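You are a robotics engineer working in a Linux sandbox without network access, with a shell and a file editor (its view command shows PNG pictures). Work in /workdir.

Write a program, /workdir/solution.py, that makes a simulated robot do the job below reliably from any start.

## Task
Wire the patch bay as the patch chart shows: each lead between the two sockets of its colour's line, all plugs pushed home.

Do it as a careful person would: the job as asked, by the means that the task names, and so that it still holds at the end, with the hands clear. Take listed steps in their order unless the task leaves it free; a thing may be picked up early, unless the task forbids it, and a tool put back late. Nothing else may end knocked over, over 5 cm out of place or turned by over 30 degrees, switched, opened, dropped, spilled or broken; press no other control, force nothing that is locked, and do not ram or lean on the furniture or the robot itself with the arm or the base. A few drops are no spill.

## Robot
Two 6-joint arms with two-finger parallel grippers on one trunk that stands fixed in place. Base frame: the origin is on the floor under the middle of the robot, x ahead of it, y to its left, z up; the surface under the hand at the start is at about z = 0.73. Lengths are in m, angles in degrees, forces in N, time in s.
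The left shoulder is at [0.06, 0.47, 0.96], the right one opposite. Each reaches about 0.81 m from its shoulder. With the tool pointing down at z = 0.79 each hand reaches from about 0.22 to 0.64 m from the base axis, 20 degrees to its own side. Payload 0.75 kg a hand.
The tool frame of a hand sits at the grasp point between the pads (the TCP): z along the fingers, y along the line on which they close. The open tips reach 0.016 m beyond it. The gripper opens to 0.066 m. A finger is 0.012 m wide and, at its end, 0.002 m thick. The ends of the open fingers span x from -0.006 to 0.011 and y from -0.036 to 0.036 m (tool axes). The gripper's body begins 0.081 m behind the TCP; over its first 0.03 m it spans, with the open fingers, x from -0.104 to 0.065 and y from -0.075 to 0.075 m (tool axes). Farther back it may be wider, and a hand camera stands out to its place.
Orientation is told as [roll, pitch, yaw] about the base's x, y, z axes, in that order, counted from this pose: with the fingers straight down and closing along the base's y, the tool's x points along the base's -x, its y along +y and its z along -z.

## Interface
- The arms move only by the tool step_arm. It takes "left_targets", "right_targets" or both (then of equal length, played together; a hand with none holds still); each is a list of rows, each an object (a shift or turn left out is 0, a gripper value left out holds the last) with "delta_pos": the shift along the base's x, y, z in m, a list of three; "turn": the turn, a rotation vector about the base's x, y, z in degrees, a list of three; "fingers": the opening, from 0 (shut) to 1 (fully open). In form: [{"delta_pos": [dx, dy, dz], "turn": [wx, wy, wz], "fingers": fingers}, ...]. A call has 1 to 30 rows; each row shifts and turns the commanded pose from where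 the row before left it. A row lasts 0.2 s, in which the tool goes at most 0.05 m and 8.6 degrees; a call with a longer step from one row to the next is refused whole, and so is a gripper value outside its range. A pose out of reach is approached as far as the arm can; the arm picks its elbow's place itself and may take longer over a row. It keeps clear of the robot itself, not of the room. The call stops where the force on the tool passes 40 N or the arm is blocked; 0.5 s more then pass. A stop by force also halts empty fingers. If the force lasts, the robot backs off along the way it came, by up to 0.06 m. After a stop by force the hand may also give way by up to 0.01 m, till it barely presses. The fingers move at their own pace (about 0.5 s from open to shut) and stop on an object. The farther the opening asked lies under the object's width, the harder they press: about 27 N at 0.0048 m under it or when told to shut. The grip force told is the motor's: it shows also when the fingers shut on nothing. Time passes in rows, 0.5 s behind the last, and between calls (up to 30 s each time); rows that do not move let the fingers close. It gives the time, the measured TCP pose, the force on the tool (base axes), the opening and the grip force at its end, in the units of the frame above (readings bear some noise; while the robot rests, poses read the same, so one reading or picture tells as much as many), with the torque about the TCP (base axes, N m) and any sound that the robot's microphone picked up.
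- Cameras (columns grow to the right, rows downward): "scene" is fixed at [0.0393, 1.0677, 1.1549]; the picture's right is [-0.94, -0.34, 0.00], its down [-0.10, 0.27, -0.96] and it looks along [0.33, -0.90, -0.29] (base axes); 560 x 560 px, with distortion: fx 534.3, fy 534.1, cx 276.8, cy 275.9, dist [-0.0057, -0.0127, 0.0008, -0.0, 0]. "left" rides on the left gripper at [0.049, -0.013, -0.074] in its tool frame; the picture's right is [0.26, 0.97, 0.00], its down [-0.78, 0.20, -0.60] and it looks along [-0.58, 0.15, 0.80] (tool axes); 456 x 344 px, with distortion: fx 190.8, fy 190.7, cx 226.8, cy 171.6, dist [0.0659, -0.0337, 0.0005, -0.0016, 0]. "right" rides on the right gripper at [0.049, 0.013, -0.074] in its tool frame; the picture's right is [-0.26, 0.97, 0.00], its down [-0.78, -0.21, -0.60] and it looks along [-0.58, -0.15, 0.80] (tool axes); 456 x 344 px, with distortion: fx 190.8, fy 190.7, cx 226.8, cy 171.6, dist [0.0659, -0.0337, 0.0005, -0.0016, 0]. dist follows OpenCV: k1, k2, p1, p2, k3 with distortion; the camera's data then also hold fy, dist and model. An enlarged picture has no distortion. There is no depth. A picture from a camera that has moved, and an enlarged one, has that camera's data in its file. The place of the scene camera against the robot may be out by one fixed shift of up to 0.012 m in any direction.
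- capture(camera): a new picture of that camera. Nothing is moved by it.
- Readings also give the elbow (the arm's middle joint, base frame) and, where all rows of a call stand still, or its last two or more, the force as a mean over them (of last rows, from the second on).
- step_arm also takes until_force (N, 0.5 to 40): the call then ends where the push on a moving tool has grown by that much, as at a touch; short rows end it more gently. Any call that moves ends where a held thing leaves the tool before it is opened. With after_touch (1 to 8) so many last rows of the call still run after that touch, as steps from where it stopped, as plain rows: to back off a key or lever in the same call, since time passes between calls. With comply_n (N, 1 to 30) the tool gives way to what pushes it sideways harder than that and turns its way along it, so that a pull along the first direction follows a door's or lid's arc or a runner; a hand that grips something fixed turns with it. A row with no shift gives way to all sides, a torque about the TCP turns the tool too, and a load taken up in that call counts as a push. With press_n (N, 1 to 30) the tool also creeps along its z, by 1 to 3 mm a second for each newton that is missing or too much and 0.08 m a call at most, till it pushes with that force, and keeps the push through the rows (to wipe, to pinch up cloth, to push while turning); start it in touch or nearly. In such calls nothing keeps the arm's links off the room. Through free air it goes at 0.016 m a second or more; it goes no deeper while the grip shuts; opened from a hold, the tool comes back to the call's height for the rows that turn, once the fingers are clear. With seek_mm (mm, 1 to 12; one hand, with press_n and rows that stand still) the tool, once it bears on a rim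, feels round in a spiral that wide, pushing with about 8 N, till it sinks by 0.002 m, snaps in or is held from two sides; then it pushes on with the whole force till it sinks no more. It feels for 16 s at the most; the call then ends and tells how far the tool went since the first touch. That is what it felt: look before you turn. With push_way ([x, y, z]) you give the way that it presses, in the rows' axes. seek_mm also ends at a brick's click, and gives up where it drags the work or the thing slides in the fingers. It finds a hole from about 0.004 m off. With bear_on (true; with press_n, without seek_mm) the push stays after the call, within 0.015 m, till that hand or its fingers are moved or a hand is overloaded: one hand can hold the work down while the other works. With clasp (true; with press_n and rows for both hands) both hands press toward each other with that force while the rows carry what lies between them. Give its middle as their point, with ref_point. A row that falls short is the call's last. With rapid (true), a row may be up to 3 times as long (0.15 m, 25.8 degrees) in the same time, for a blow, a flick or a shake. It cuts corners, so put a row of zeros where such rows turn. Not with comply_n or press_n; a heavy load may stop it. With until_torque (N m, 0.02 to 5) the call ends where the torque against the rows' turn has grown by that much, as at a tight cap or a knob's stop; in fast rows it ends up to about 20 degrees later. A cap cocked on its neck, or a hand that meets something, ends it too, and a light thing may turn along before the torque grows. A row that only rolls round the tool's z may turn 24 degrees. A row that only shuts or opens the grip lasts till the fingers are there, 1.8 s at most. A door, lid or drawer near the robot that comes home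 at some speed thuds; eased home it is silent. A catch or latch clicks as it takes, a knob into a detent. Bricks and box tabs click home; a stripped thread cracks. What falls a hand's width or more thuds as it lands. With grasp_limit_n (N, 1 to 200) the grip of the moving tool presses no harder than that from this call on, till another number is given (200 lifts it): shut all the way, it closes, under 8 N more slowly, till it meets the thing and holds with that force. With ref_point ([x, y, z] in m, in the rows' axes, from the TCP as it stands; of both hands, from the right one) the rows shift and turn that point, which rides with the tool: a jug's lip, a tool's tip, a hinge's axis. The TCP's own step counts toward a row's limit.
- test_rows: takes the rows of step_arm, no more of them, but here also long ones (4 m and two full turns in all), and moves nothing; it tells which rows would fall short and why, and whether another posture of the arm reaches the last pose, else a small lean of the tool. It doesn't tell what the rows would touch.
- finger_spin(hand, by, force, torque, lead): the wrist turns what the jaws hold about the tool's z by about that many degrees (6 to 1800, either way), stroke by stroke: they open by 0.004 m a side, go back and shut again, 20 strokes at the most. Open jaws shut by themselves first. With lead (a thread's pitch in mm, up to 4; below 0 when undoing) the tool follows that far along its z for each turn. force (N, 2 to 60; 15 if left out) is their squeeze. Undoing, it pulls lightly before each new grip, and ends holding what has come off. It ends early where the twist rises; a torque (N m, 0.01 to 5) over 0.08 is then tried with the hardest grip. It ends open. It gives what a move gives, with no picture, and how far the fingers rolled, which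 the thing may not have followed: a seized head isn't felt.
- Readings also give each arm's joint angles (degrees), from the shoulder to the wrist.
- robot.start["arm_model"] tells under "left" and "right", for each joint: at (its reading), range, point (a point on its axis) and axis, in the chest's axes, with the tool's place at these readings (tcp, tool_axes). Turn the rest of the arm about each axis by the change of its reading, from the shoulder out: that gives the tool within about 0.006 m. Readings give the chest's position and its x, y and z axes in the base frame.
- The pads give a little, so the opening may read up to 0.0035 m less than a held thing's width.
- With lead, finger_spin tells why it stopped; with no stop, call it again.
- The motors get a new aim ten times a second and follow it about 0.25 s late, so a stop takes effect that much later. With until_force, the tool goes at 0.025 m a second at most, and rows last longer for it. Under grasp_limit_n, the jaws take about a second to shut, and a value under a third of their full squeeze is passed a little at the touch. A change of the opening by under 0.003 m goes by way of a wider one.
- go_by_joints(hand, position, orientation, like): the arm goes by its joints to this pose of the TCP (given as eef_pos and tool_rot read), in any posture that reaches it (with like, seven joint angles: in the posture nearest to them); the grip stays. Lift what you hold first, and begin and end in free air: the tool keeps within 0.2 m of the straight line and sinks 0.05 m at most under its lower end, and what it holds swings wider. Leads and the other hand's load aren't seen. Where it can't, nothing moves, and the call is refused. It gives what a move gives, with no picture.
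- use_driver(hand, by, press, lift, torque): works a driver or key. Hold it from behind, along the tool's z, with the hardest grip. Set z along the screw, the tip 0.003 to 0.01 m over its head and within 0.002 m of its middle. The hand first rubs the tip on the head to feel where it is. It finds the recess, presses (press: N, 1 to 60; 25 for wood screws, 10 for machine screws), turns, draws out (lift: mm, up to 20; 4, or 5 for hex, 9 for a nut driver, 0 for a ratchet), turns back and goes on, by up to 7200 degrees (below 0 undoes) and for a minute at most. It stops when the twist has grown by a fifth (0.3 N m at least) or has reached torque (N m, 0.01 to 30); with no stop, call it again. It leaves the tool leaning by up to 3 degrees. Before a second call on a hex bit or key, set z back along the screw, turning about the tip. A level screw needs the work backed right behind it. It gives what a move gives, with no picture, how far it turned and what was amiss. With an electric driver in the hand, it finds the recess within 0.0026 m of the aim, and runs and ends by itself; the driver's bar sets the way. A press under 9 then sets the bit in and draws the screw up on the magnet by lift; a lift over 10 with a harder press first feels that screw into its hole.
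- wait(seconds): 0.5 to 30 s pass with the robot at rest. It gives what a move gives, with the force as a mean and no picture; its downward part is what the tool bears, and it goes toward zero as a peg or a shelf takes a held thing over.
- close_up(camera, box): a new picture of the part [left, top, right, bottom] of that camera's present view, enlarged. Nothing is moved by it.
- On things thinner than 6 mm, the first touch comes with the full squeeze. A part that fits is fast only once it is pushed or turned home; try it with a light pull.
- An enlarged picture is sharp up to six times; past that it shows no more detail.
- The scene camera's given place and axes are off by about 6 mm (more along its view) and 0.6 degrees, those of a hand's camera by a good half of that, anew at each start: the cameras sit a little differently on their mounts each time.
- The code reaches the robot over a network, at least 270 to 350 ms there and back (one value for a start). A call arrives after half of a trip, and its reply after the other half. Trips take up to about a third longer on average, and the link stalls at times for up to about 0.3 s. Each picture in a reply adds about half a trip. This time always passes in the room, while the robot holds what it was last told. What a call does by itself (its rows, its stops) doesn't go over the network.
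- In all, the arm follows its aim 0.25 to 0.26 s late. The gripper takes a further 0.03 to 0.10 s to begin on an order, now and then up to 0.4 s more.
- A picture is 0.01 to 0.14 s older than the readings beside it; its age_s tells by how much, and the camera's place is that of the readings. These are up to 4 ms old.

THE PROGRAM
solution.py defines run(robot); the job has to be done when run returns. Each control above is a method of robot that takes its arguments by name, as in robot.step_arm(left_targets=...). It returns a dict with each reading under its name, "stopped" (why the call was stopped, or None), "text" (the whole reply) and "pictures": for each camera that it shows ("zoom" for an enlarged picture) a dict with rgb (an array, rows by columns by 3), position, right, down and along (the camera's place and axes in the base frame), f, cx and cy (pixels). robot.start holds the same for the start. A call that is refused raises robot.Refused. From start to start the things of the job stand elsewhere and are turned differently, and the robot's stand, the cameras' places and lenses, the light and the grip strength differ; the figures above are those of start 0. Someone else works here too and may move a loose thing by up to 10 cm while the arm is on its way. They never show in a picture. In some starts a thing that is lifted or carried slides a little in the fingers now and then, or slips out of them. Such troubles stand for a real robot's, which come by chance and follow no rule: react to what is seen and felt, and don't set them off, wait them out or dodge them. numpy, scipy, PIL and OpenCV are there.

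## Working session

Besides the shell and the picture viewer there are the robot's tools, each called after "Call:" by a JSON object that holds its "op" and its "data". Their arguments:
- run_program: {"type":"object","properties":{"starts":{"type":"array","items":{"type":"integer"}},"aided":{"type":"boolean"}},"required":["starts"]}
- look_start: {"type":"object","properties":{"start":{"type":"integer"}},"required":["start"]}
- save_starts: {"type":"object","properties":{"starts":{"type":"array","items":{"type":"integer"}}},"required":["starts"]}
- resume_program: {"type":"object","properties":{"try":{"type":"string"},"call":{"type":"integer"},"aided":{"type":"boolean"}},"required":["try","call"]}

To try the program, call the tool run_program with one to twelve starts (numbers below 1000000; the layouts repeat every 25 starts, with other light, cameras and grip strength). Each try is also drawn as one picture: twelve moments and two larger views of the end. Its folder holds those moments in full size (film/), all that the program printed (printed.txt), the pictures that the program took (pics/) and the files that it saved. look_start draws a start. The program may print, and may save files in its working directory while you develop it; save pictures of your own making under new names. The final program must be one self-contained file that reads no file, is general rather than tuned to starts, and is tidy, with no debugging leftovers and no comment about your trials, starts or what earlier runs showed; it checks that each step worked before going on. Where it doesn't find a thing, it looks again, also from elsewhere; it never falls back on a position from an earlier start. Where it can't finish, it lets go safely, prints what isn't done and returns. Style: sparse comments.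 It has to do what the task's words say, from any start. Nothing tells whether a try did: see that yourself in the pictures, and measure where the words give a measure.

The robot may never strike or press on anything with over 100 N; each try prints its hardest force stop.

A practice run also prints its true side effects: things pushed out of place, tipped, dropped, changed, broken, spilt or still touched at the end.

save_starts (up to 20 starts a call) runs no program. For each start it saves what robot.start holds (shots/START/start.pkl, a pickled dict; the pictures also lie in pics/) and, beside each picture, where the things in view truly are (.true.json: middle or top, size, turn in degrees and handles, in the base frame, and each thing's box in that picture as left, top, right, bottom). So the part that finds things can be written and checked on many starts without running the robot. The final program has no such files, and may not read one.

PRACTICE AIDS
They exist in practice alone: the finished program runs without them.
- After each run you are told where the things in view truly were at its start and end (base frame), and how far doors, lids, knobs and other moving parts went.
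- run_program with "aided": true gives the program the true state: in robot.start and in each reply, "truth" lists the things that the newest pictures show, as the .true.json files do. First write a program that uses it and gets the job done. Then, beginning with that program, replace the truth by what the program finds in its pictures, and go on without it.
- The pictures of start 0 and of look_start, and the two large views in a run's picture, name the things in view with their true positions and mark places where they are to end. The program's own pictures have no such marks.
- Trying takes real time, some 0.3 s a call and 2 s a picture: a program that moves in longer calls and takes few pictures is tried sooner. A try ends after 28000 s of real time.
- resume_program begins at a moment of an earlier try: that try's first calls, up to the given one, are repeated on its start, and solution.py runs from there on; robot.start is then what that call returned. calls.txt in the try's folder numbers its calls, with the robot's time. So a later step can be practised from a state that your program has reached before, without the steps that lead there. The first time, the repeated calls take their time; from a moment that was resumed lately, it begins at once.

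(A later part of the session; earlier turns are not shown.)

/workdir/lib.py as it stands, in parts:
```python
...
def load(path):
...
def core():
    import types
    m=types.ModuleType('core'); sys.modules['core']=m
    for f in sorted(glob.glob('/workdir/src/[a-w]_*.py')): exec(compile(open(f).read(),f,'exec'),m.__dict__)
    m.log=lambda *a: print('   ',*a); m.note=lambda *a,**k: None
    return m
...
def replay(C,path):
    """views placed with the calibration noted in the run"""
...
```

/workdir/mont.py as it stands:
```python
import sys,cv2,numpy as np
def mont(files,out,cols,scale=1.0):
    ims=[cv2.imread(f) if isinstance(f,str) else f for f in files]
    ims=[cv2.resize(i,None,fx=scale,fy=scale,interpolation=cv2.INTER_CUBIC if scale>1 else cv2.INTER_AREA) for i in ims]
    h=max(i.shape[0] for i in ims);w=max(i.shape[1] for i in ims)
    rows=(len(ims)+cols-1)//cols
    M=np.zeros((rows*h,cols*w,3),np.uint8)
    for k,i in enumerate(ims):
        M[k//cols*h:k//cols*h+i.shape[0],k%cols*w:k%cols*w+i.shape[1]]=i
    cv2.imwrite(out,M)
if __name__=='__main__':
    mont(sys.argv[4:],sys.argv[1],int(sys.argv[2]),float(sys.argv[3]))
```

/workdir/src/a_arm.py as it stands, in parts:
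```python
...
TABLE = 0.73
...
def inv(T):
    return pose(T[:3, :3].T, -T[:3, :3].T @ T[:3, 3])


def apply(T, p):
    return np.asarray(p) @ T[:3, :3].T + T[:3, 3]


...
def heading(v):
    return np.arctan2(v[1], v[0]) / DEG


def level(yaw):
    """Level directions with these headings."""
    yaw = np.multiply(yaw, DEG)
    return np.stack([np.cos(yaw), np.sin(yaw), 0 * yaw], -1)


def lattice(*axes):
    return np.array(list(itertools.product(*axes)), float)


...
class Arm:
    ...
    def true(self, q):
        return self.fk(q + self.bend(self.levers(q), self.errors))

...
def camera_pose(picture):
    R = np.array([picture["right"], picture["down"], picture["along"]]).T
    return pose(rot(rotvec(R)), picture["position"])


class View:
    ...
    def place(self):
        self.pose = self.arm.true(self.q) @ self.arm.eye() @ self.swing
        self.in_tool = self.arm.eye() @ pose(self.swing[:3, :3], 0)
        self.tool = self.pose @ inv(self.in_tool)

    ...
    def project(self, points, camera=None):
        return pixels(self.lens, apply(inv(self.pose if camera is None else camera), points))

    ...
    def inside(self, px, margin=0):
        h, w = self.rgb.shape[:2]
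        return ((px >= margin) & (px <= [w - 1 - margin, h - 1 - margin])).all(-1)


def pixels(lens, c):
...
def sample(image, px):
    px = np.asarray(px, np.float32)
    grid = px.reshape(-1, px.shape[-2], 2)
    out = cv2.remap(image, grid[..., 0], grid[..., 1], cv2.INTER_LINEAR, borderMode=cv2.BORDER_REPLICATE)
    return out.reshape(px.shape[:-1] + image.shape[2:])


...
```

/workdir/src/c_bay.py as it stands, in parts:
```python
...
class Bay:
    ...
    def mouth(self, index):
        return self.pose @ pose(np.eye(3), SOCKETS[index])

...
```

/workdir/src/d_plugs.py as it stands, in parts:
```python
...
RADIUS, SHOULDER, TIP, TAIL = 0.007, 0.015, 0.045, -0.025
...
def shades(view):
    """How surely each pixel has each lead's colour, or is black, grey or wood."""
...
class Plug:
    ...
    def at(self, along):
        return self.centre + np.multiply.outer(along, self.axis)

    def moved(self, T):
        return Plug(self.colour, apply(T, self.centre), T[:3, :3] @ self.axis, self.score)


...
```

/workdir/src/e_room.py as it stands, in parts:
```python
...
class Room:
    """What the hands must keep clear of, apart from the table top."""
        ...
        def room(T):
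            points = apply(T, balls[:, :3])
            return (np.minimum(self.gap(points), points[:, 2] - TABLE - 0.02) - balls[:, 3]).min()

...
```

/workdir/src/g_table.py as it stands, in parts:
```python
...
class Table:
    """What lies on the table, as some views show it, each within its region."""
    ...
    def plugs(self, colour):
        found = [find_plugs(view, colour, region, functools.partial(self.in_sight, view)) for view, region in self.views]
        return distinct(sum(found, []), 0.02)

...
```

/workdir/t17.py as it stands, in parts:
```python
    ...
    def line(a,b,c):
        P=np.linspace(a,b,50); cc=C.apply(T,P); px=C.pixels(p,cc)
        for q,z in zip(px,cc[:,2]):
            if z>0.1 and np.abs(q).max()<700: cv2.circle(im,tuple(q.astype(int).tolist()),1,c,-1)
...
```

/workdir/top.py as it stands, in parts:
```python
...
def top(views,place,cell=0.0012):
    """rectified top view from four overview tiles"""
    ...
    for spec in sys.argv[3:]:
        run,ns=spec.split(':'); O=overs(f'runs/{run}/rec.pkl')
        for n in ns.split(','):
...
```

View /workdir/v/a.png

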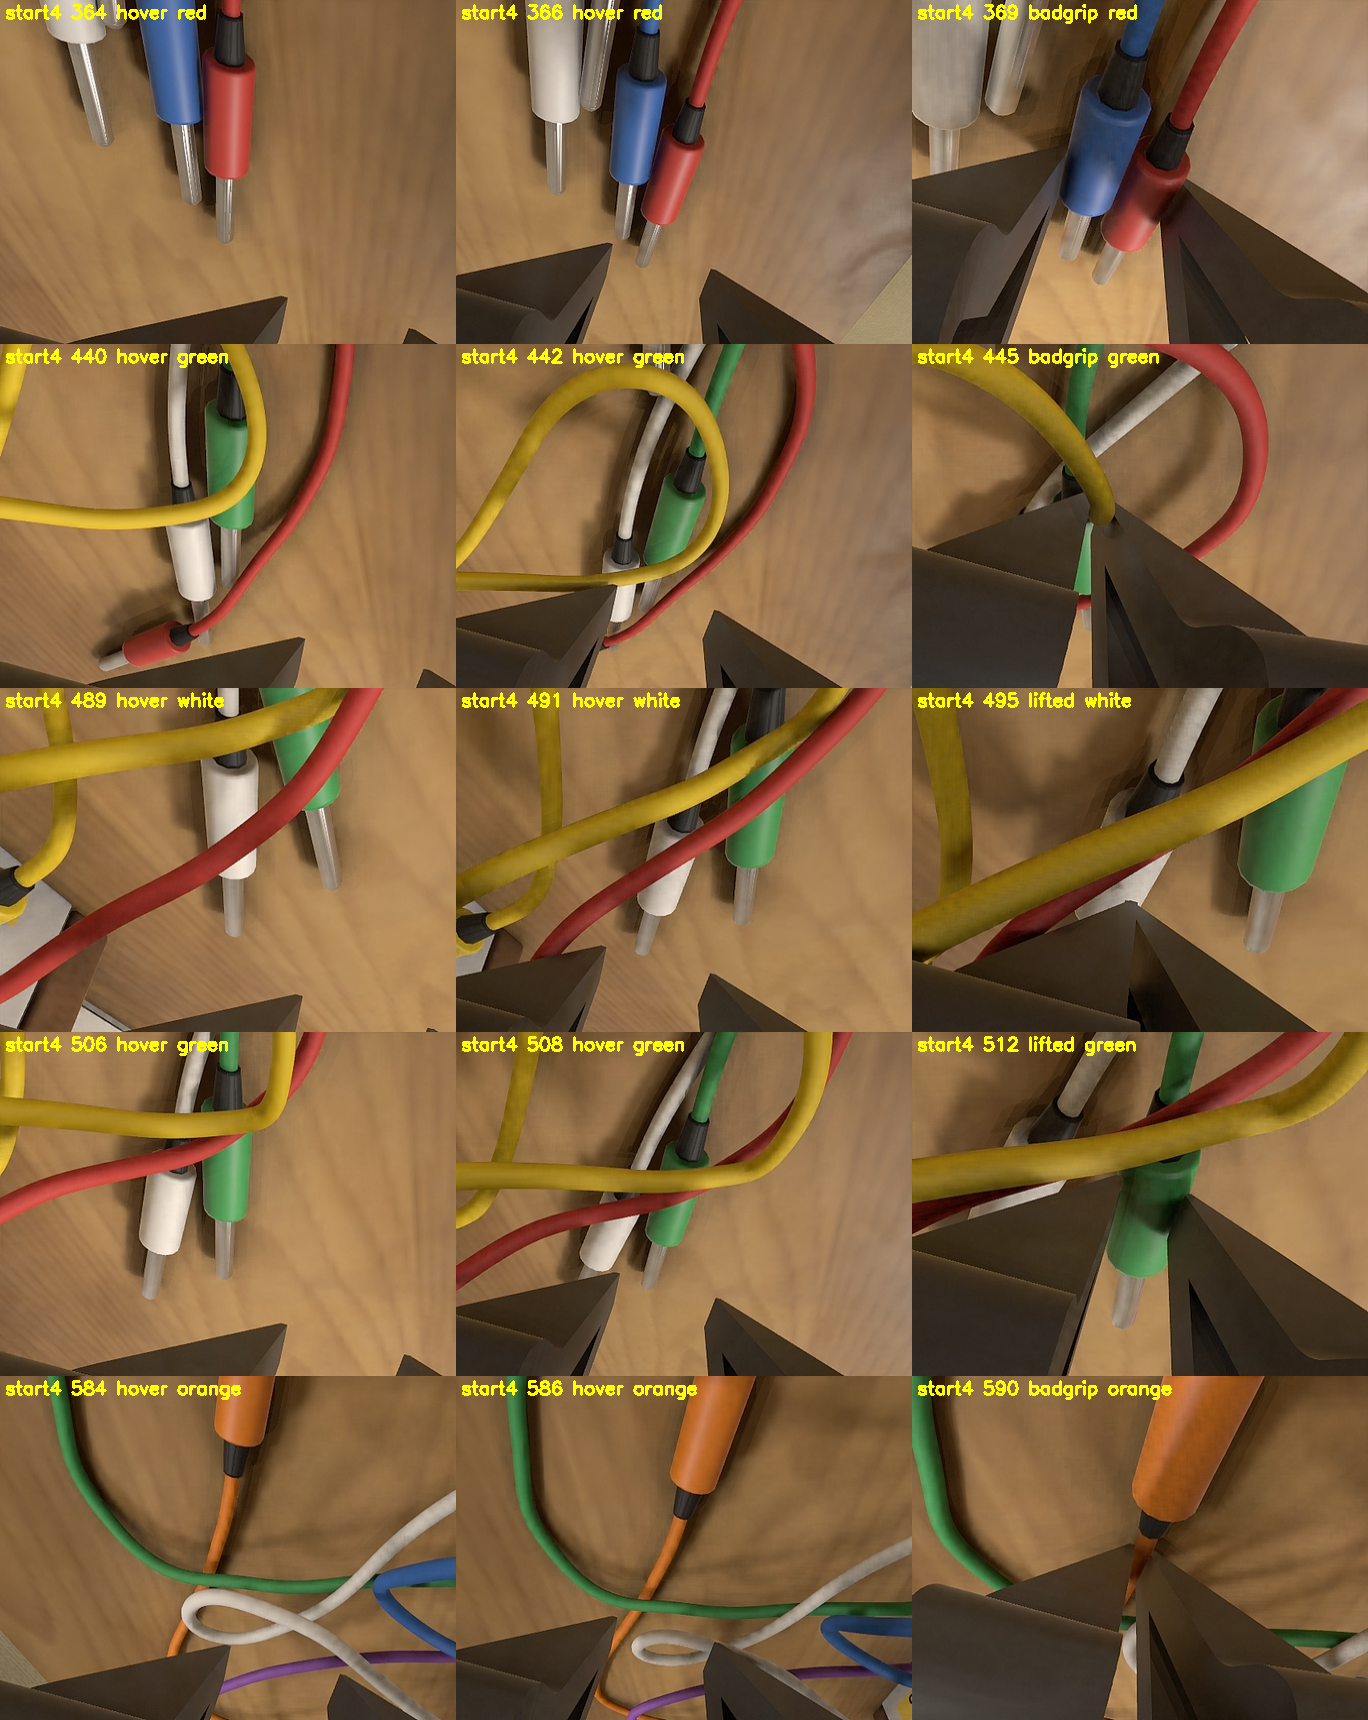

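```bash
cd /workdir && grep -h "step_arm stop" runs/011_start*/log.txt | sed 's/.*step_arm//' | cut -c1-150 | sed 's/row [0-9]*/row N/' | sort | uniq -c; p(){ awk -v a=$2 -v b=$3 '{n=substr($1,2)+0; if(n>=a&&n<=b)print}' runs/011_start$1/log.txt | grep -v "costs\|plugs \[\|File\|raise\|Trace\|core\|^ \|^$\|finger room\|hover\|triang" | sed 's/  */ /g' | cut -c1-190; }; echo S0; p 0 47 64; echo S9; p 9 261 277; echo S13a; p 13 238 261;  echo S13b; p 13 467 485; echo S13c; p 13 554 575; echo S2; p 2 179 203
```

```text
     10  stopped in row N (left hand): the arm was blocked; the commanded pose is now the measured one []
      3  stopped in row N (left hand): the force on the tool passed its limit at 40 N (the readings are from after the stop); the commanded pose is now the me
      3  stopped in row N (left hand): the held thing left the tool; the commanded pose is now the measured one []
      1  stopped in row N (right hand): the arm was blocked (hand on something outside); the commanded pose is now the measured one ['the right wrist leant on
      1  stopped in row N (right hand): the arm was blocked; the commanded pose is now the measured one ['heard: snap']
      1  stopped in row N (right hand): the arm was blocked; the commanded pose is now the measured one ['the right wrist leant on something, up to 14 N']
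      1  stopped in row N (right hand): the force on the tool passed its limit at 40 N (the readings are from after the stop); the commanded pose is now the m
      1  stopped in row N (right hand): the held thing left the tool; the commanded pose is now the measured one ['hardest press of base, trunk or arm so far:
      2  stopped in row N (right hand): the held thing left the tool; the commanded pose is now the measured one []
S0
[47 t=64.5] ===== purple 5 right -56 30 0
[52 t=75.5] down [-2.607 0.752 -1.738] 2.8089089887631813
[53 t=76.7] shut 2.398854882682433 0.0123
[55 t=78.0] lifted 0.73 [ 1.969 0.97 16.74 ] 30.9 0.0123 False
[55 t=78.0] way False
[55 t=78.0] set down 6 [-0.08 -0.387 -0.049] 60.0
[55 t=78.0] landing 8 (array([-0.088, -0.566, -0.049]), np.float64(-95.0))
[56 t=85.2] step_arm stopped in row 22 (right hand): the arm was blocked; the commanded pose is now the measured one ['the right wrist leant on something, up to 14 N']
[56 t=85.2] set down 11 [-0.08 -0.427 -0.049] 90.0
[56 t=85.2] landing 3 (array([-0.019, -0.654, -0.049]), np.float64(-75.0))
[57 t=87.2] step_arm stopped in row 5 (right hand): the arm was blocked (hand on something outside); the commanded pose is now the measured one ['the right wrist leant on something, up to 42
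[58 t=88.4] step_arm None ['the right wrist leant on something, up to 10 N', 'heard: thud', 'hardest press of base, trunk or arm so far: 42 N']
[59 t=89.7] step_arm None ['the right wrist leant on something, up to 12 N', 'hardest press of base, trunk or arm so far: 42 N']
[59 t=89.7] TROUBLE the right hand was stopped on its way
[62 t=93.8] step_arm None ['hardest press of base, trunk or arm so far: 42 N']
[63 t=95.1] step_arm None ['hardest press of base, trunk or arm so far: 42 N']
S9
[261 t=433.6] ===== orange 7 right -51 22 0
[266 t=445.7] down [-2.096 -0.299 -2.387] 2.771030516163897
[267 t=446.9] shut 2.0568435315926337 0.0108
[269 t=448.2] lifted 0.74 [ 7.34 0.298 15.207] 14.9 0.0108 False
[269 t=448.2] way False
[269 t=448.2] set down 6 [-0.14 -0.233 -0.049] -60.0
[269 t=448.2] landing 51 (array([-0.185, -0.064, -0.049]), np.float64(105.0))
[270 t=451.2] step_arm stopped in row 5 (right hand): the held thing left the tool; the commanded pose is now the measured one []
[272 t=453.6] TROUBLE the right hand was stopped on its way
S13a
[238 t=385.5] ===== green 4 left -64 30 0
[243 t=398.1] down [-0.691 -2.385 -1.59 ] 1.7222752879417769
[244 t=399.4] shut 2.1150105294439614 0.012
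[246 t=400.6] lifted 0.82 [ 0.367 -0.555 16.908] 30.4 0.012 True
[246 t=400.6] way (np.float64(9.350214561913925), 0)
[246 t=400.6] landing 55 (array([-0.054, 0.214, -0.049]), np.float64(85.0))
[250 t=413.0] held 0.81 [ 0.297 -0.643 17.125] 30.1 0.012
[251 t=415.5] set down 9 [-0.1 0.255 -0.049] 0.0
[251 t=415.5] landing 0 (array([-0.1 , 0.49 , -0.049]), np.float64(90.0))
[256 t=432.2] TROUBLE the plug has slid in the fingers
S13b
[467 t=798.1] ===== white 13 left -51 30 0
[472 t=809.4] down [ 0.195 -0.807 -0.423] 0.2689228869509064
[473 t=810.6] shut -0.016878096759098682 0.0127
[475 t=812.2] lifted 0.55 [ 4.606 -0.831 10.064] 30.8 0.013 True
[475 t=812.2] way (np.float64(17.395627890217835), -10)
[476 t=815.2] step_arm stopped in row 7 (left hand): the force on the tool passed its limit at 40 N (the readings are from after the stop); the commanded pose is now the measured one []
[476 t=815.2] set down 6 [-0.12 0.235 -0.049] 90.0
[480 t=823.0] TROUBLE the left hand was stopped on its way
S13c
[554 t=937.0] ===== green 10 left -45 30 10
[560 t=949.0] down [-0.571 4.058 0.604] 0.47046577088449837
[561 t=950.2] shut 0.47138815749159235 0.0119
[563 t=951.4] lifted 0.66 [ 3.685 -0.258 13.419] 34.0 0.0119 True
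[563 t=951.4] way (0, 0)
[564 t=954.7] step_arm stopped in row 8 (left hand): the force on the tool passed its limit at 40 N (the readings are from after the stop); the commanded pose is now the measured one []
[564 t=954.7] set down 7 [-0.18 -0.105 -0.049] -90.0
[566 t=960.1] step_arm None ['heard: pop']
[568 t=962.8] step_arm stopped in row 2 (left hand): the held thing left the tool; the commanded pose is now the measured one []
[570 t=966.5] TROUBLE the left hand was stopped on its way
S2
[179 t=299.1] ===== blue 1 right -53 22 -20
[185 t=313.7] down [ 0.954 -1.233 0.017] 0.07139977072501136
[186 t=314.9] shut 0.1590032022732446 0.0118
[188 t=316.4] lifted 0.83 [ 4.233 0.715 14.776] 21.6 0.0118 True
[188 t=316.4] way (np.float64(6.371448147590115), 0)
[188 t=316.4] landing 7 (array([-0.163, -0.104, -0.049]), np.float64(-115.0))
[192 t=327.4] held 0.86 [ 4.21 0.879 16.672] 18.0 0.0119
[193 t=330.0] set down 8 [-0.14 -0.188 -0.049] 0.0
[193 t=330.0] landing 0 (array([-0.079, -0.415, -0.049]), np.float64(-75.0))
[198 t=345.8] TROUBLE the plug has slid in the fingers
```

```bash
cd /workdir && ls shots | tr '\n' ' '; python3 - <<'E'
import cv2,glob
from mont import mont
fs=[f'runs/011_start0/film/00_0s.png',f'runs/011_start0/film/02_91s.png']
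for f in fs: print(cv2.imread(f).shape)
ims=[cv2.imread(f) for f in fs]+[cv2.imread(g) for s in (0,2,13) for g in glob.glob(f'shots/{s}/pics/*_scene.png')+glob.glob(f'shots/{s}/pics/*_right.png')]
ims=[cv2.resize(i,None,fx=560/i.shape[1],fy=560/i.shape[1]) for i in ims]
mont(ims[:6],'v/a.png',3,1.0)
E
python3 - <<'E'
import json,glob
for s in (0,2,13):
    seen={}
    for f in glob.glob(f'/workdir/shots/{s}/pics/*.true.json'):
        d=json.load(open(f))
        for t in (d if isinstance(d,list) else d.get('things',d)):
            if isinstance(t,dict): seen[t.get('name')]=t
    print(s,[(k,t.get('middle') or t.get('top'),t.get('size')) for k,t in seen.items() if 'plug' not in k and 'socket' not in k])
E
```

```text
0 1 10 11 12 13 14 15 16 17 18 19 2 20 21 22 23 24 3 4 5 6 7 8 9 (400, 640, 3)
(400, 640, 3)
0 [('red patch lead', None, None), ('yellow patch lead', None, None), ('green patch lead', None, None), ('blue patch lead', None, None), ('orange patch lead', None, None), ('white patch lead', None, None)]
2 [('red patch lead', None, None), ('yellow patch lead', None, None), ('green patch lead', None, None), ('blue patch lead', None, None), ('orange patch lead', None, None), ('white patch lead', None, None)]
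13 [('red patch lead', None, None), ('yellow patch lead', None, None), ('green patch lead', None, None), ('blue patch lead', None, None), ('orange patch lead', None, None), ('white patch lead', None, None)]
```

View /workdir/v/a.png

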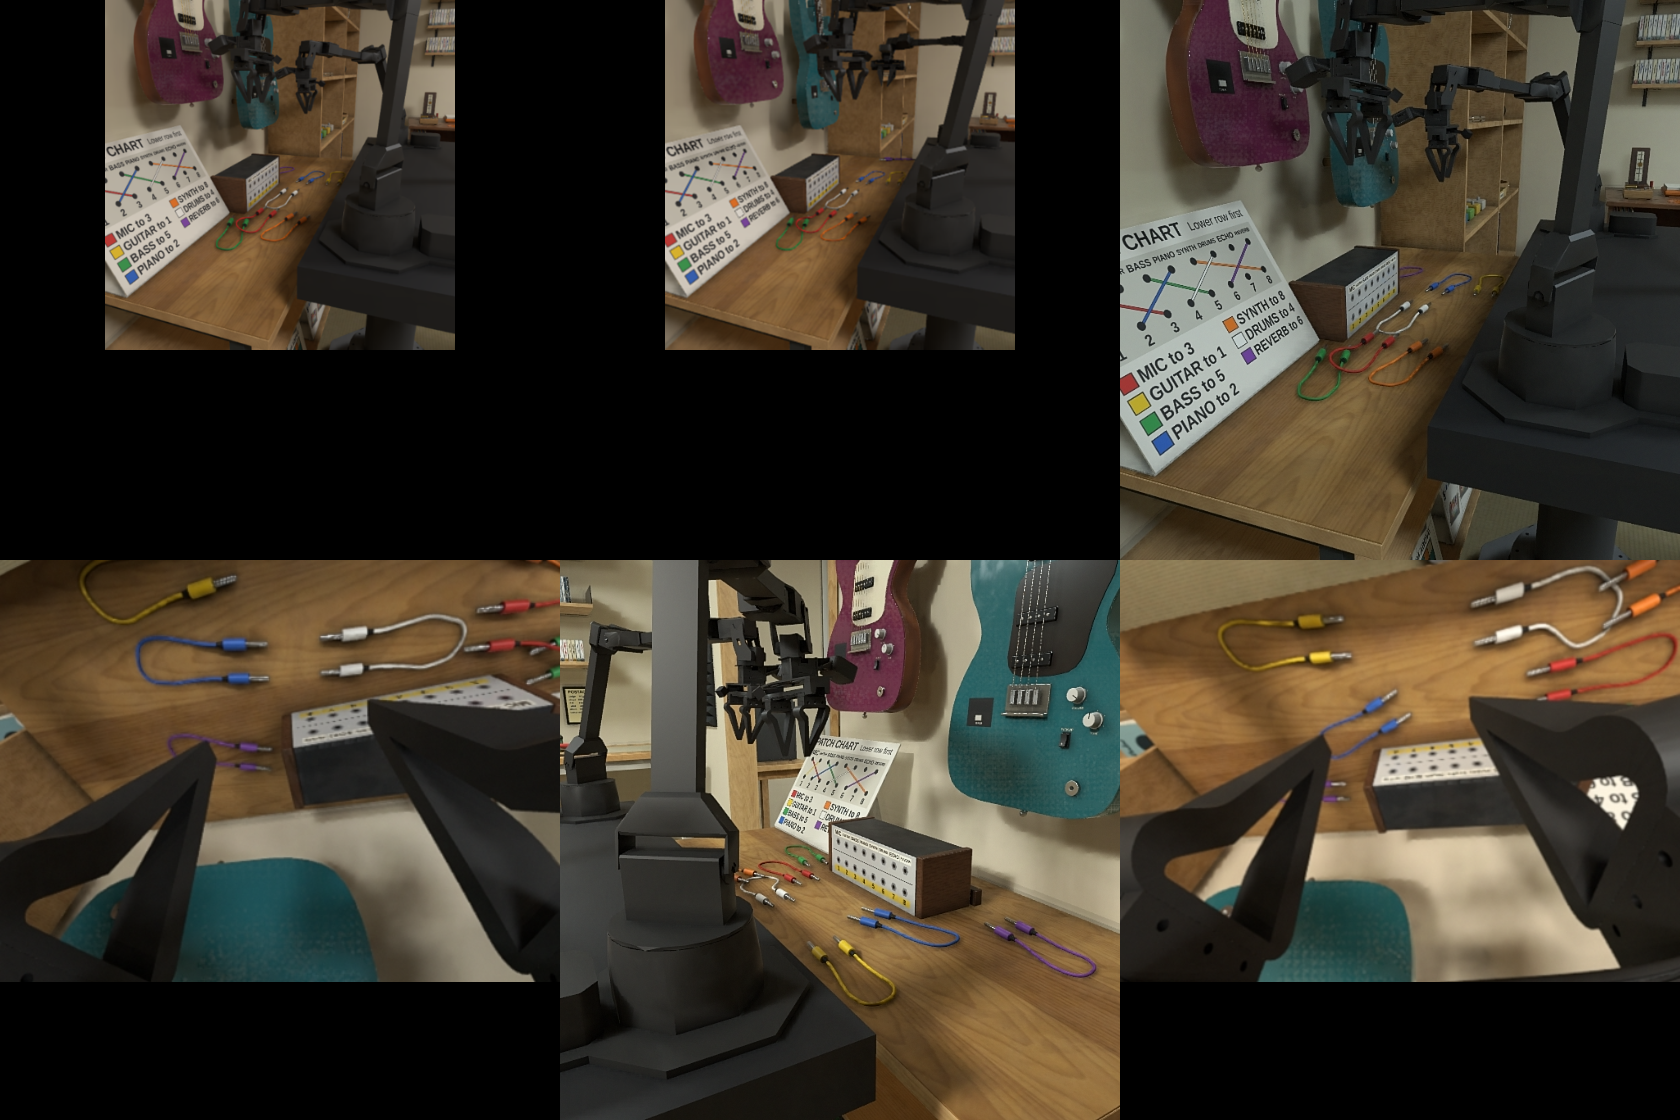

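```bash
cd /workdir && cat > t45.py <<'E'
from lib import *
from mont import mont
import pickle
C=core(); C.log=lambda *a:None
ims=[]
for s in (0,2,4,9,13,20):
    rig,bay,V=replay(C,f'runs/011_start{s}/rec.pkl'); st=load(f'runs/011_start{s}/rec.pkl')[0][2]
    cell=0.002; x=bay.place[0]+np.arange(0.26,-0.36,-cell); y=bay.place[1]+np.arange(0.8,-0.8,-cell)
    G=np.dstack(np.broadcast_arrays(x[:,None],y[None,:],0.73))
    row=[]
    for cams in (('scene',),('left','right')):
        out=np.zeros(G.shape,np.uint8)
        for cam in cams:
            p=st['pictures'][cam]; c=C.apply(C.inv(C.camera_pose(p)),G); px=C.pixels(p,c); im=C.sample(p['rgb'],px); h,w=p['rgb'].shape[:2]
            ok=(px>=0).all(-1)&(px[...,0]<w)&(px[...,1]<h)&(c[...,2]>0.05)
            if cam=='left': ok&=G[...,1]>bay.place[1]
            if cam=='right': ok&=G[...,1]<=bay.place[1]
            out[ok]=im[ok]
        out=(255*(out[:,:,::-1]/255.)**0.7).astype('u1').copy()
        for k in np.arange(-0.7,0.71,0.1): cv2.line(out,(int((0.8-k)/cell),0),(int((0.8-k)/cell),400),(255,255,0),1) if abs(k)>0.45 else 0
        for k in (-0.25,0,0.2): cv2.line(out,(0,int((0.26-k)/cell)),(800,int((0.26-k)/cell)),(255,255,0),1)
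        cv2.putText(out,f'{s} {bay.place[:2].round(2)}',(300,15),0,0.5,(0,255,255),1); row.append(out)
    ims+=row
mont(ims,'v/a.png',2,1.0)
E
python3 t45.py
```

```text
(no output)
```

View /workdir/v/a.png

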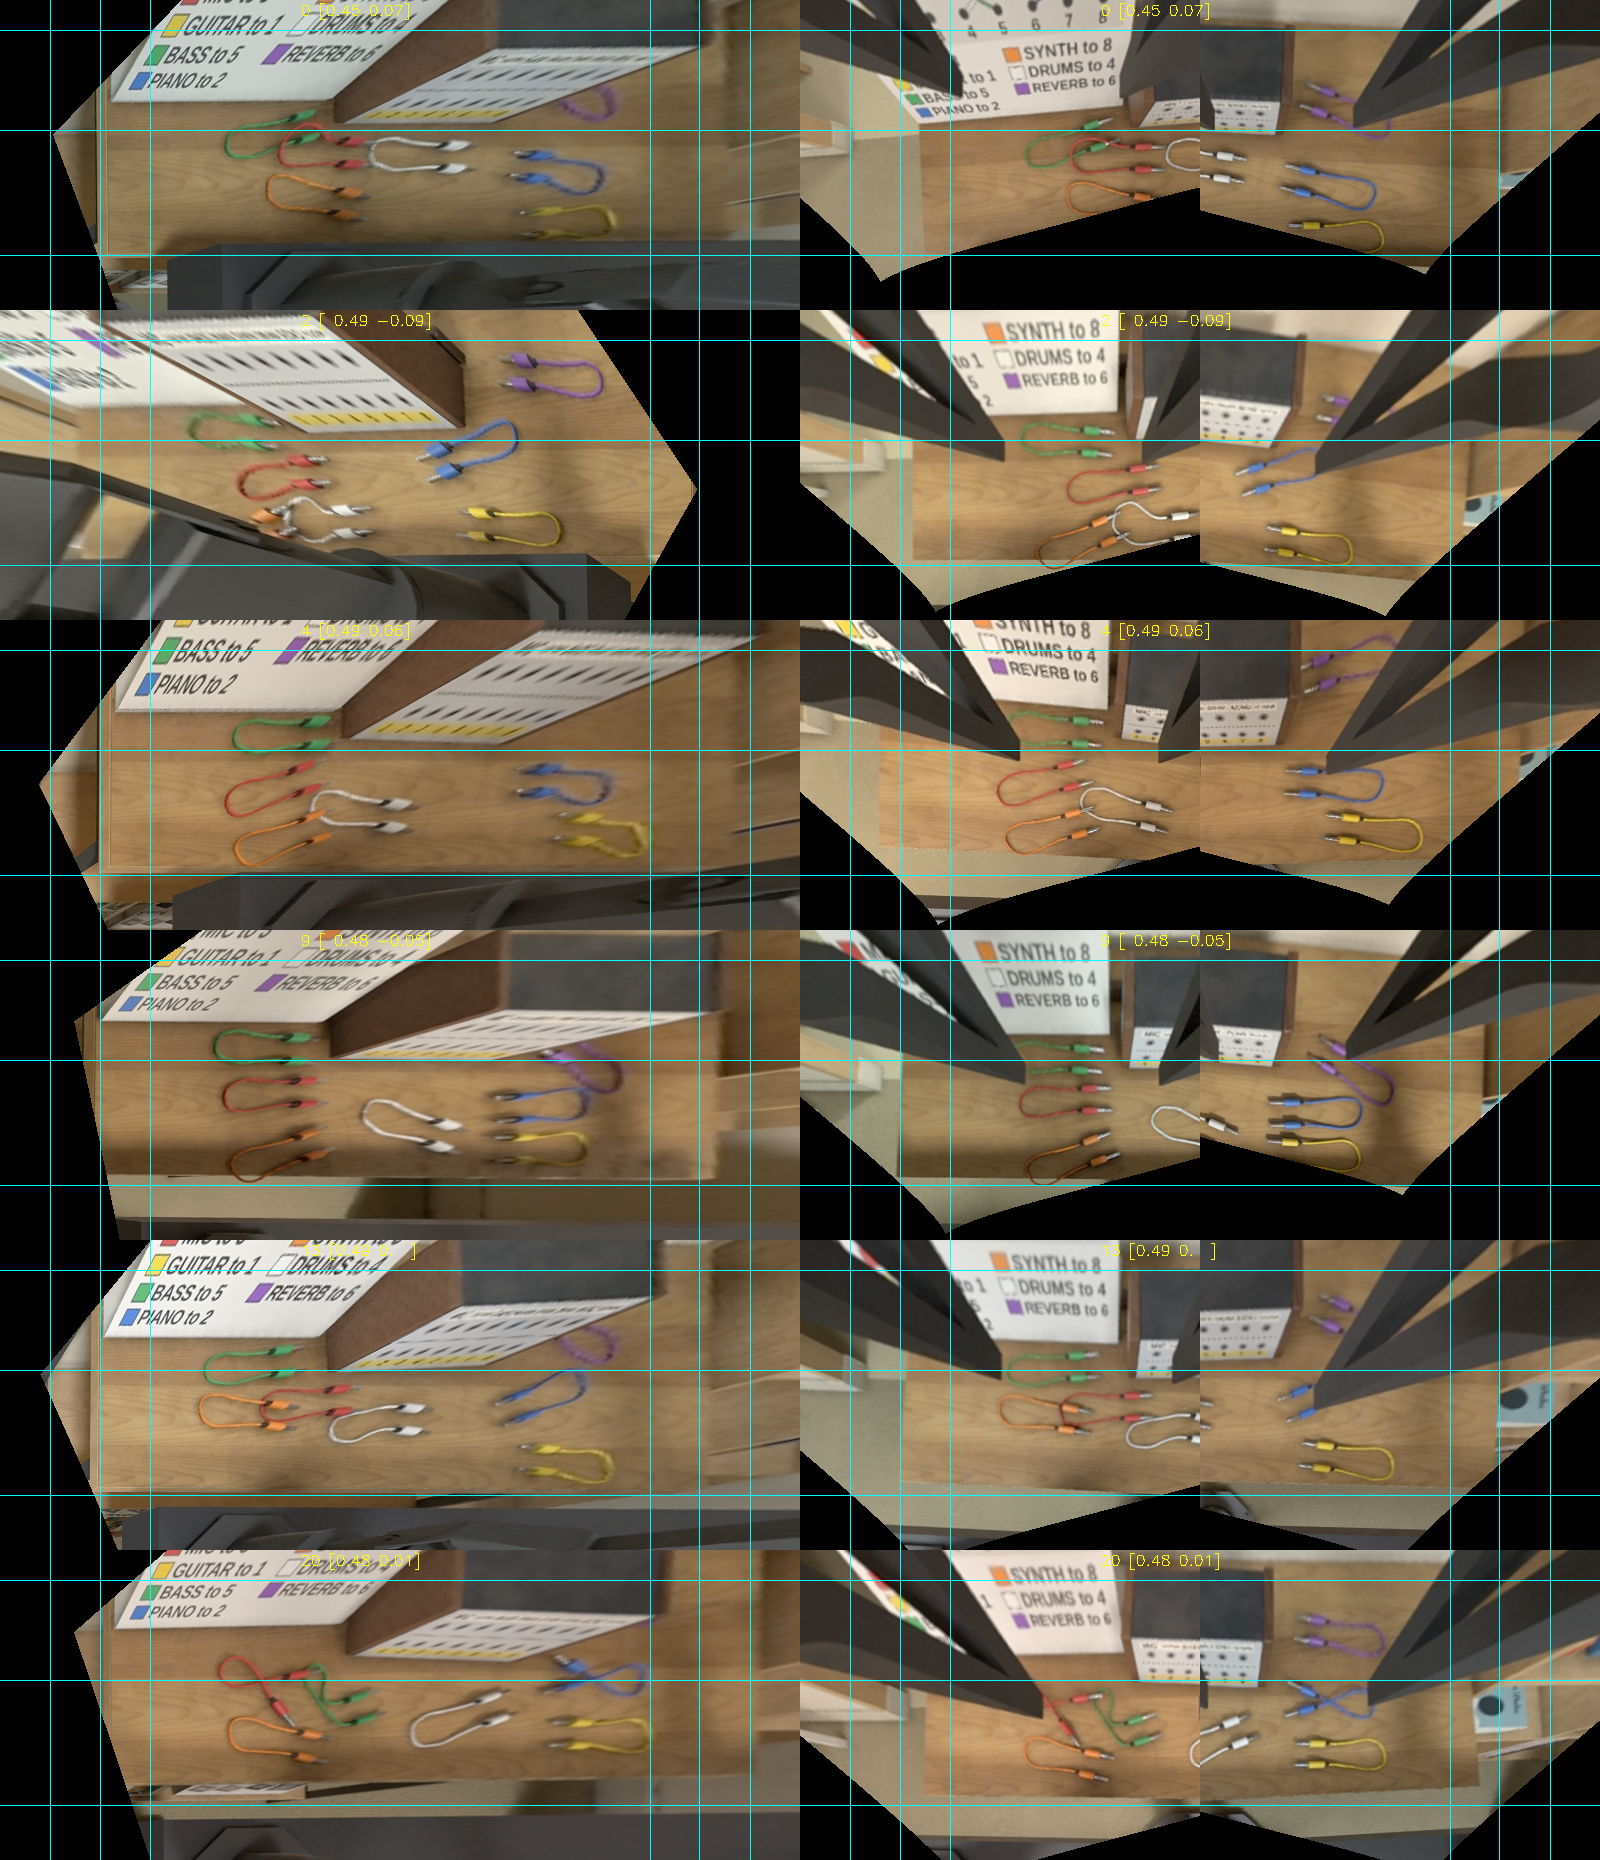

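```bash
cd /workdir && mkdir -p old && cp -r src old/src_2330 && cat > t46.py <<'E'
from top import *
import time
src='''
LENGTH, STRIDE, CORD = 0.25, 0.005, 0.0023
def shade(self, points, *names):
    seen = 0
    for view, _ in self.views:
        px = view.project(points)
        seen = np.maximum(seen, view.inside(px) * sum(sample(view.shades[name], px) for name in names))
    return seen
def trace(self, plug, length=LENGTH):
    turns = np.array([0, 4, -4, 10, -10, 18, -18, 30, -30])
    start = plug.at(TAIL)
    paths, yaws, scores = start[None, None], np.array([heading(-plug.axis)]), np.zeros(1)
    for run in np.arange(STRIDE, length + 0.001, STRIDE):
        yaws = np.add.outer(yaws, turns).ravel()
        ends = np.repeat(paths[:, -1], len(turns), 0) + STRIDE * level(yaws)
        ends[:, 2] = TABLE + CORD + (start[2] - TABLE - CORD) * (1 + np.cos(np.pi * min(run / 0.13, 1))) / 2
        own = shade(self, ends, plug.colour)
        gains = own - 0.6 * (1 - own) * shade(self, ends, "wood")
        scores = np.add.outer(scores, -0.5 * (turns / 30) ** 2).ravel() + gains
        order = np.argsort(-scores)
        cells = np.c_[ends[:, :2] / 0.0015, yaws / 10].round()[order]
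        best = order[np.sort(np.unique(cells, axis=0, return_index=True)[1])[:250]]
        paths, yaws, scores = np.concatenate([paths[best // len(turns)], ends[best, None]], 1), yaws[best], scores[best]
    return paths[0], yaws[0] - heading(-plug.axis), scores[0] / len(paths[0])
'''
exec(src,C.__dict__)
def table(room,o):
    x=o[0].kw['place'][0]; regs=[C.lattice((x-0.26,x+0.17),np.multiply(ys,s),[C.TABLE]) for s in (1,-1) for ys in ((-0.05,0.26),(0.2,0.52))]
    return C.Table(room,list(zip(o,regs)))
ims=[]
for run in sys.argv[2:]:
    rig,bay,V=replay(C,f'runs/{run}/rec.pkl'); room=C.Room(rig,bay); O=[v for v in V if v.tag=='over']; O=[O[i:i+4] for i in range(0,len(O)-3,4)]
    o=O[0] if sys.argv[1]=='0' else next(o for o in O if len(o[0].kw['filled'])>=7)
    bay.place=place=o[0].kw['place']; room.filled=o[0].kw['filled']; T=table(room,o); cell=0.0012; im=top(o,place,cell)
    P=lambda p:(int((0.5-p[1])/cell),int((place[0]+0.13-p[0])/cell)); out=[]
    for c in C.TINTS:
        ps=T.plugs(c); k=[k for k,v in room.filled.items() if v==c]
        a=C.Plug(c,np.array([-0.015,0,0]),C.X,1).moved(bay.mouth(k[0])) if k else ps[0]; others=ps if k else ps[1:]
        t=time.time(); path,turn,sc=C.trace(T,a); t=time.time()-t
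        for p in path: cv2.circle(im,P(p),1,(255,255,0),-1)
        cv2.circle(im,P(path[len(path)//2]),4,(255,0,255),1); cv2.circle(im,P(path[-1]),4,(0,0,0),1)
        out.append(f"{c[0]} {turn:.0f} {sc:.2f} "+(f"{(others[0].at(C.TAIL)-path[-1])@others[0].axis*1000:.0f}/{np.linalg.norm((others[0].at(C.TAIL)-path[-1])[:2])*1000:.0f}" if others else '-'))
    print(run,out,round(t,2)); ims.append(im)
mont(ims,'v/a.png',2,1.0)
E
python3 t46.py 0 011_start0 011_start2 011_start4 011_start9 011_start13 011_start20
```

```text
011_start0 ['r 190 0.96 25/25', 'o -186 0.96 21/22', 'y -188 0.96 25/25', 'g 186 0.91 17/17', 'b 190 0.96 23/23', 'p -190 0.96 23/23', 'w -186 0.96 17/18'] 0.24Traceback (most recent call last):
  File "/workdir/t46.py", line 40, in <module>
    a=C.Plug(c,np.array([-0.015,0,0]),C.X,1).moved(bay.mouth(k[0])) if k else ps[0]; others=ps if k else ps[1:]
                                                                              ~~^^^
IndexError: list index out of range
```

View /workdir/v/a.png

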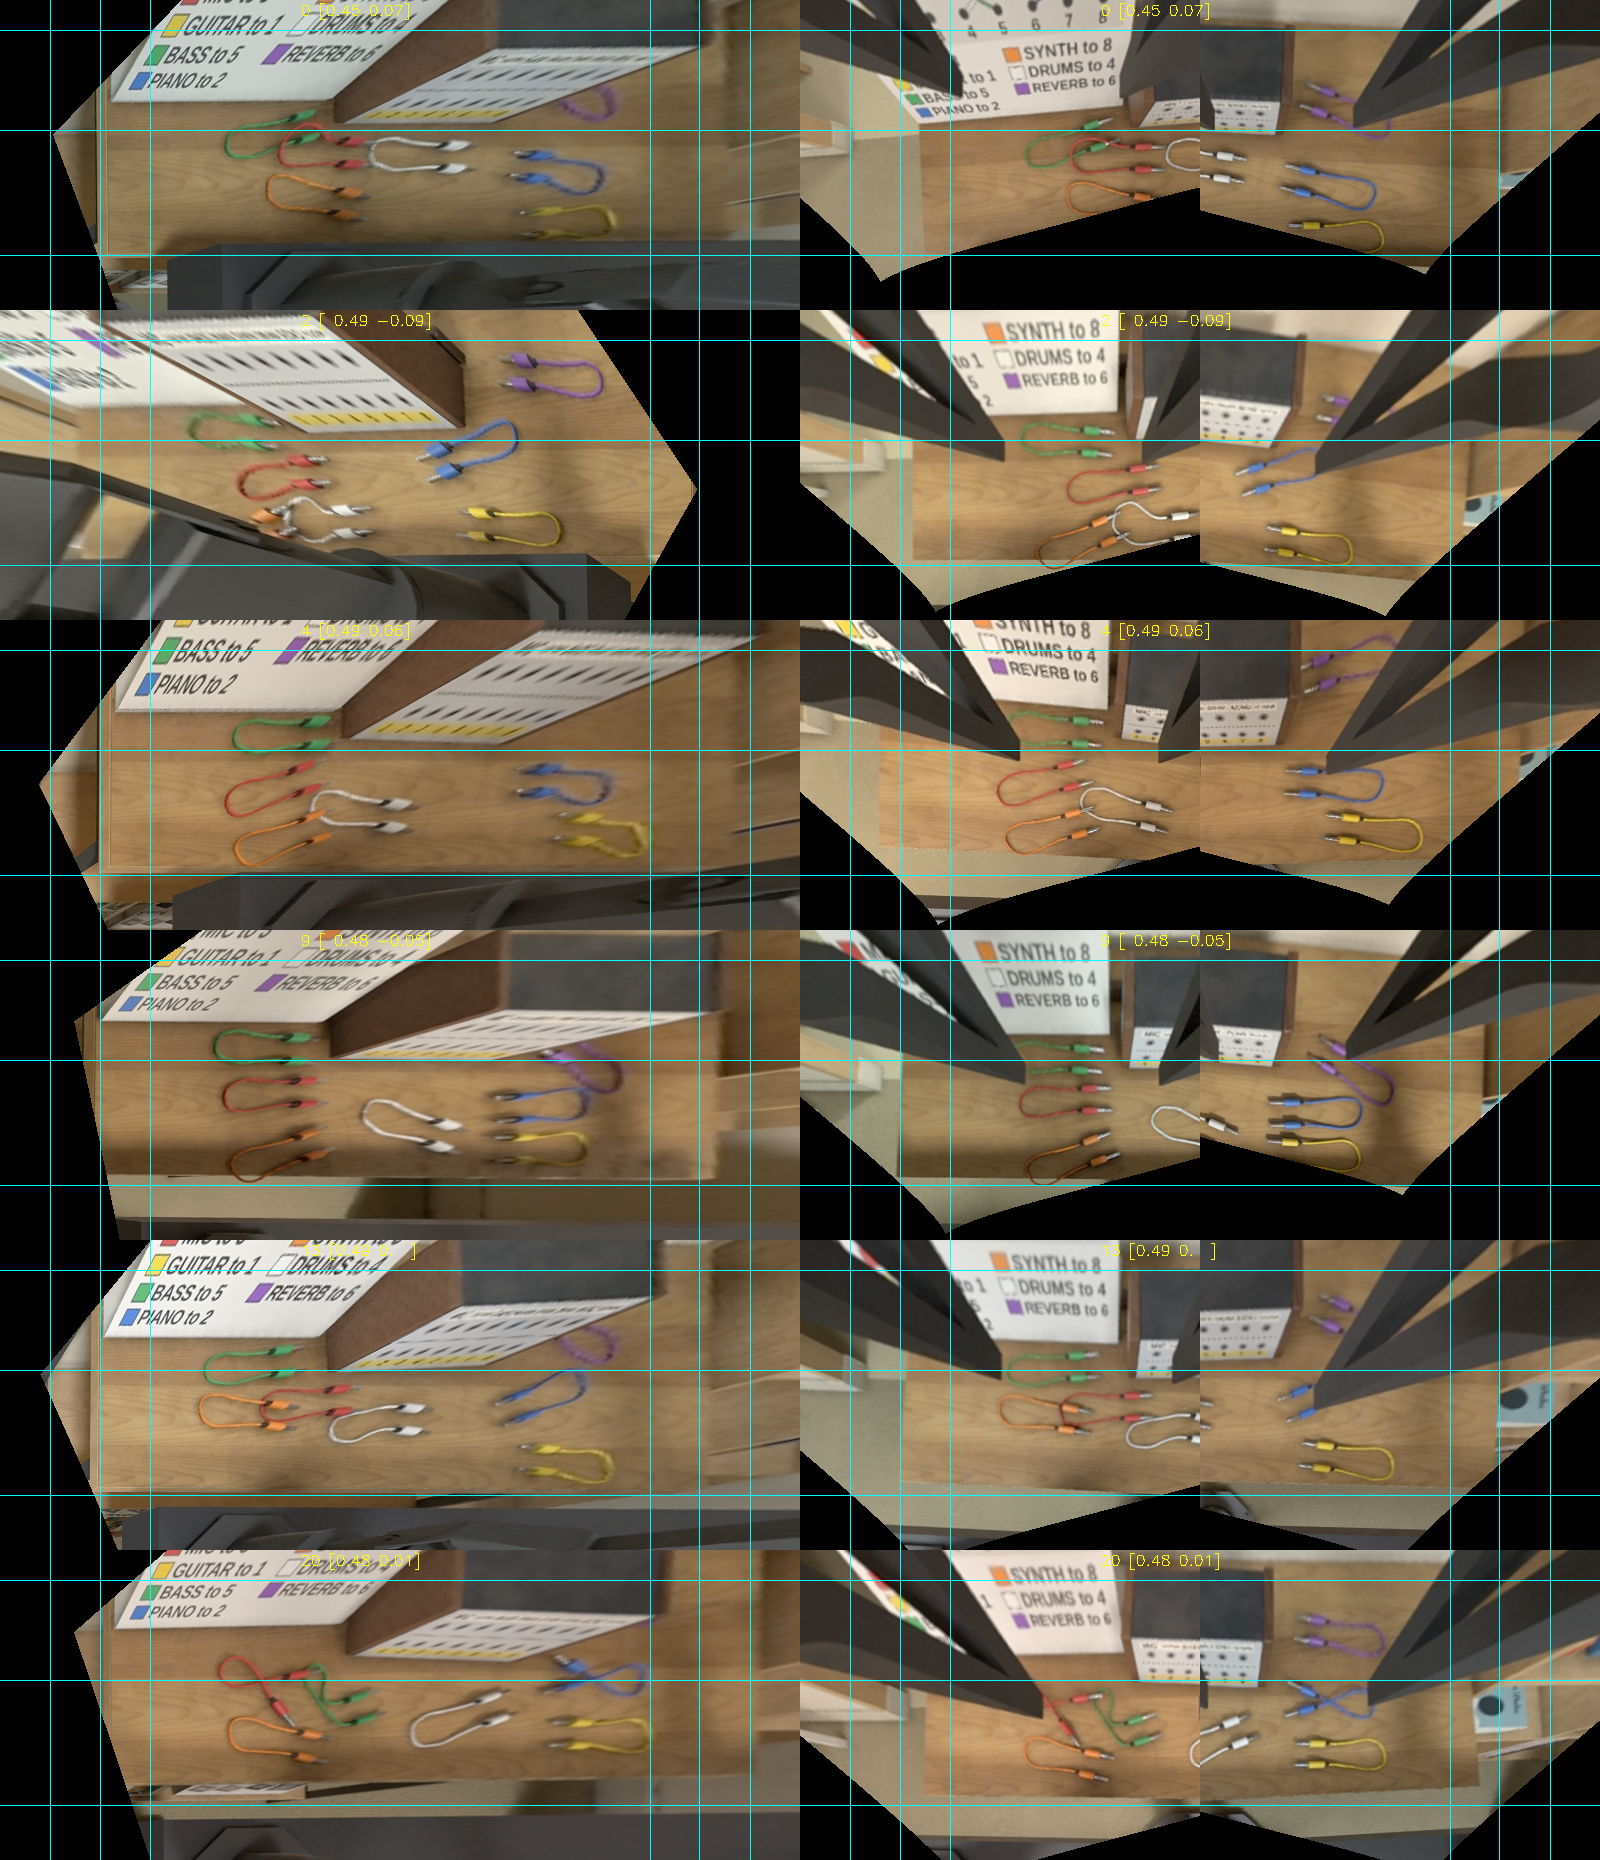

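```bash
cd /workdir && sed -i 's/LENGTH, STRIDE, CORD = 0.25,/LENGTH, STRIDE, CORD = 0.27,/; s/^        a=C.Plug(c,np.array/        if not k and not ps: out.append(c+" none"); continue\n        a=C.Plug(c,np.array/' t46.py && python3 t46.py 0 011_start2 011_start9 011_start13 011_start20 && cp v/a.png v/b.png && python3 t46.py L 011_start0 011_start2 011_start4 011_start9 011_start13 011_start20 && python3 -c "
import cv2,numpy as np
cv2.imwrite('v/a.png',np.r_[cv2.imread('v/b.png'),cv2.imread('v/a.png')])"
```

```text
011_start2 ['r -186 0.96 -7/7', 'o -188 0.89 4/4', 'y 184 0.96 6/6', 'green none', 'b 184 0.96 3/3', 'p 78 0.35 148/182', 'w -190 0.95 -4/4'] 0.42
011_start9 ['r -178 0.96 3/3', 'o -190 0.96 4/9', 'y 192 0.96 5/7', 'g -176 0.95 -1/3', 'b 184 0.96 2/3', 'p -188 0.96 3/4', 'w -184 0.96 -2/2'] 0.53
011_start13 ['r -188 0.94 1/2', 'o -178 0.95 1/6', 'y 186 0.96 2/3', 'g -176 0.94 -1/3', 'b 186 0.96 4/5', 'p -188 0.96 1/4', 'w 194 0.96 3/5'] 0.57
011_start20 ['r 244 0.95 4/6', 'o 184 0.96 4/6', 'y -192 0.96 3/3', 'g 110 0.89 21/31', 'b 224 0.95 4/4', 'p -190 0.96 3/4', 'w -190 0.96 5/5'] 0.85
011_start0 ['r -4 0.79 -', 'o 268 0.94 1/8', 'y -128 0.96 3/3', 'g -116 0.65 -107/119', 'b 266 0.92 -3/5', 'p -294 0.93 -6/6', 'w -100 0.86 -4/5'] 0.91
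011_start2 ['r 284 0.86 3/3', 'o -264 0.90 -1/4', 'y -244 0.95 -7/20', 'g 90 0.47 -162/164', 'b -184 0.91 103/110', 'p 112 0.97 1/1', 'w -96 0.84 229/402'] 0.59
011_start4 ['r -106 0.92 3/5', 'o -92 0.96 -1/3', 'y -122 0.97 2/3', 'g -98 0.96 -1/1', 'b 64 0.38 229/229', 'p 132 0.97 -16/17', 'w -108 0.96 0/1'] 0.58
011_start9 ['r -128 0.83 -9/9', 'o 114 0.91 -1/5', 'y 96 0.65 -120/132', 'g 96 0.62 175/197', 'b -182 0.92 166/169', 'p 110 0.96 -44/44', 'w 104 0.95 -34/34'] 0.52
011_start13 ['r -84 0.92 -15/16', 'o 94 0.94 -0/1', 'y -208 0.90 56/90', 'g 134 0.90 -4/15', 'b 256 0.94 -4/4', 'p 24 0.97 392/464', 'w -116 0.97 9/10'] 0.48
011_start20 ['r 260 0.90 11/12', 'o 132 0.96 12/12', 'y -40 0.82 -12/13', 'g -168 0.43 187/194', 'b -118 0.96 4/5', 'p 122 0.97 -8/8', 'w -98 0.97 -9/9'] 0.53
```

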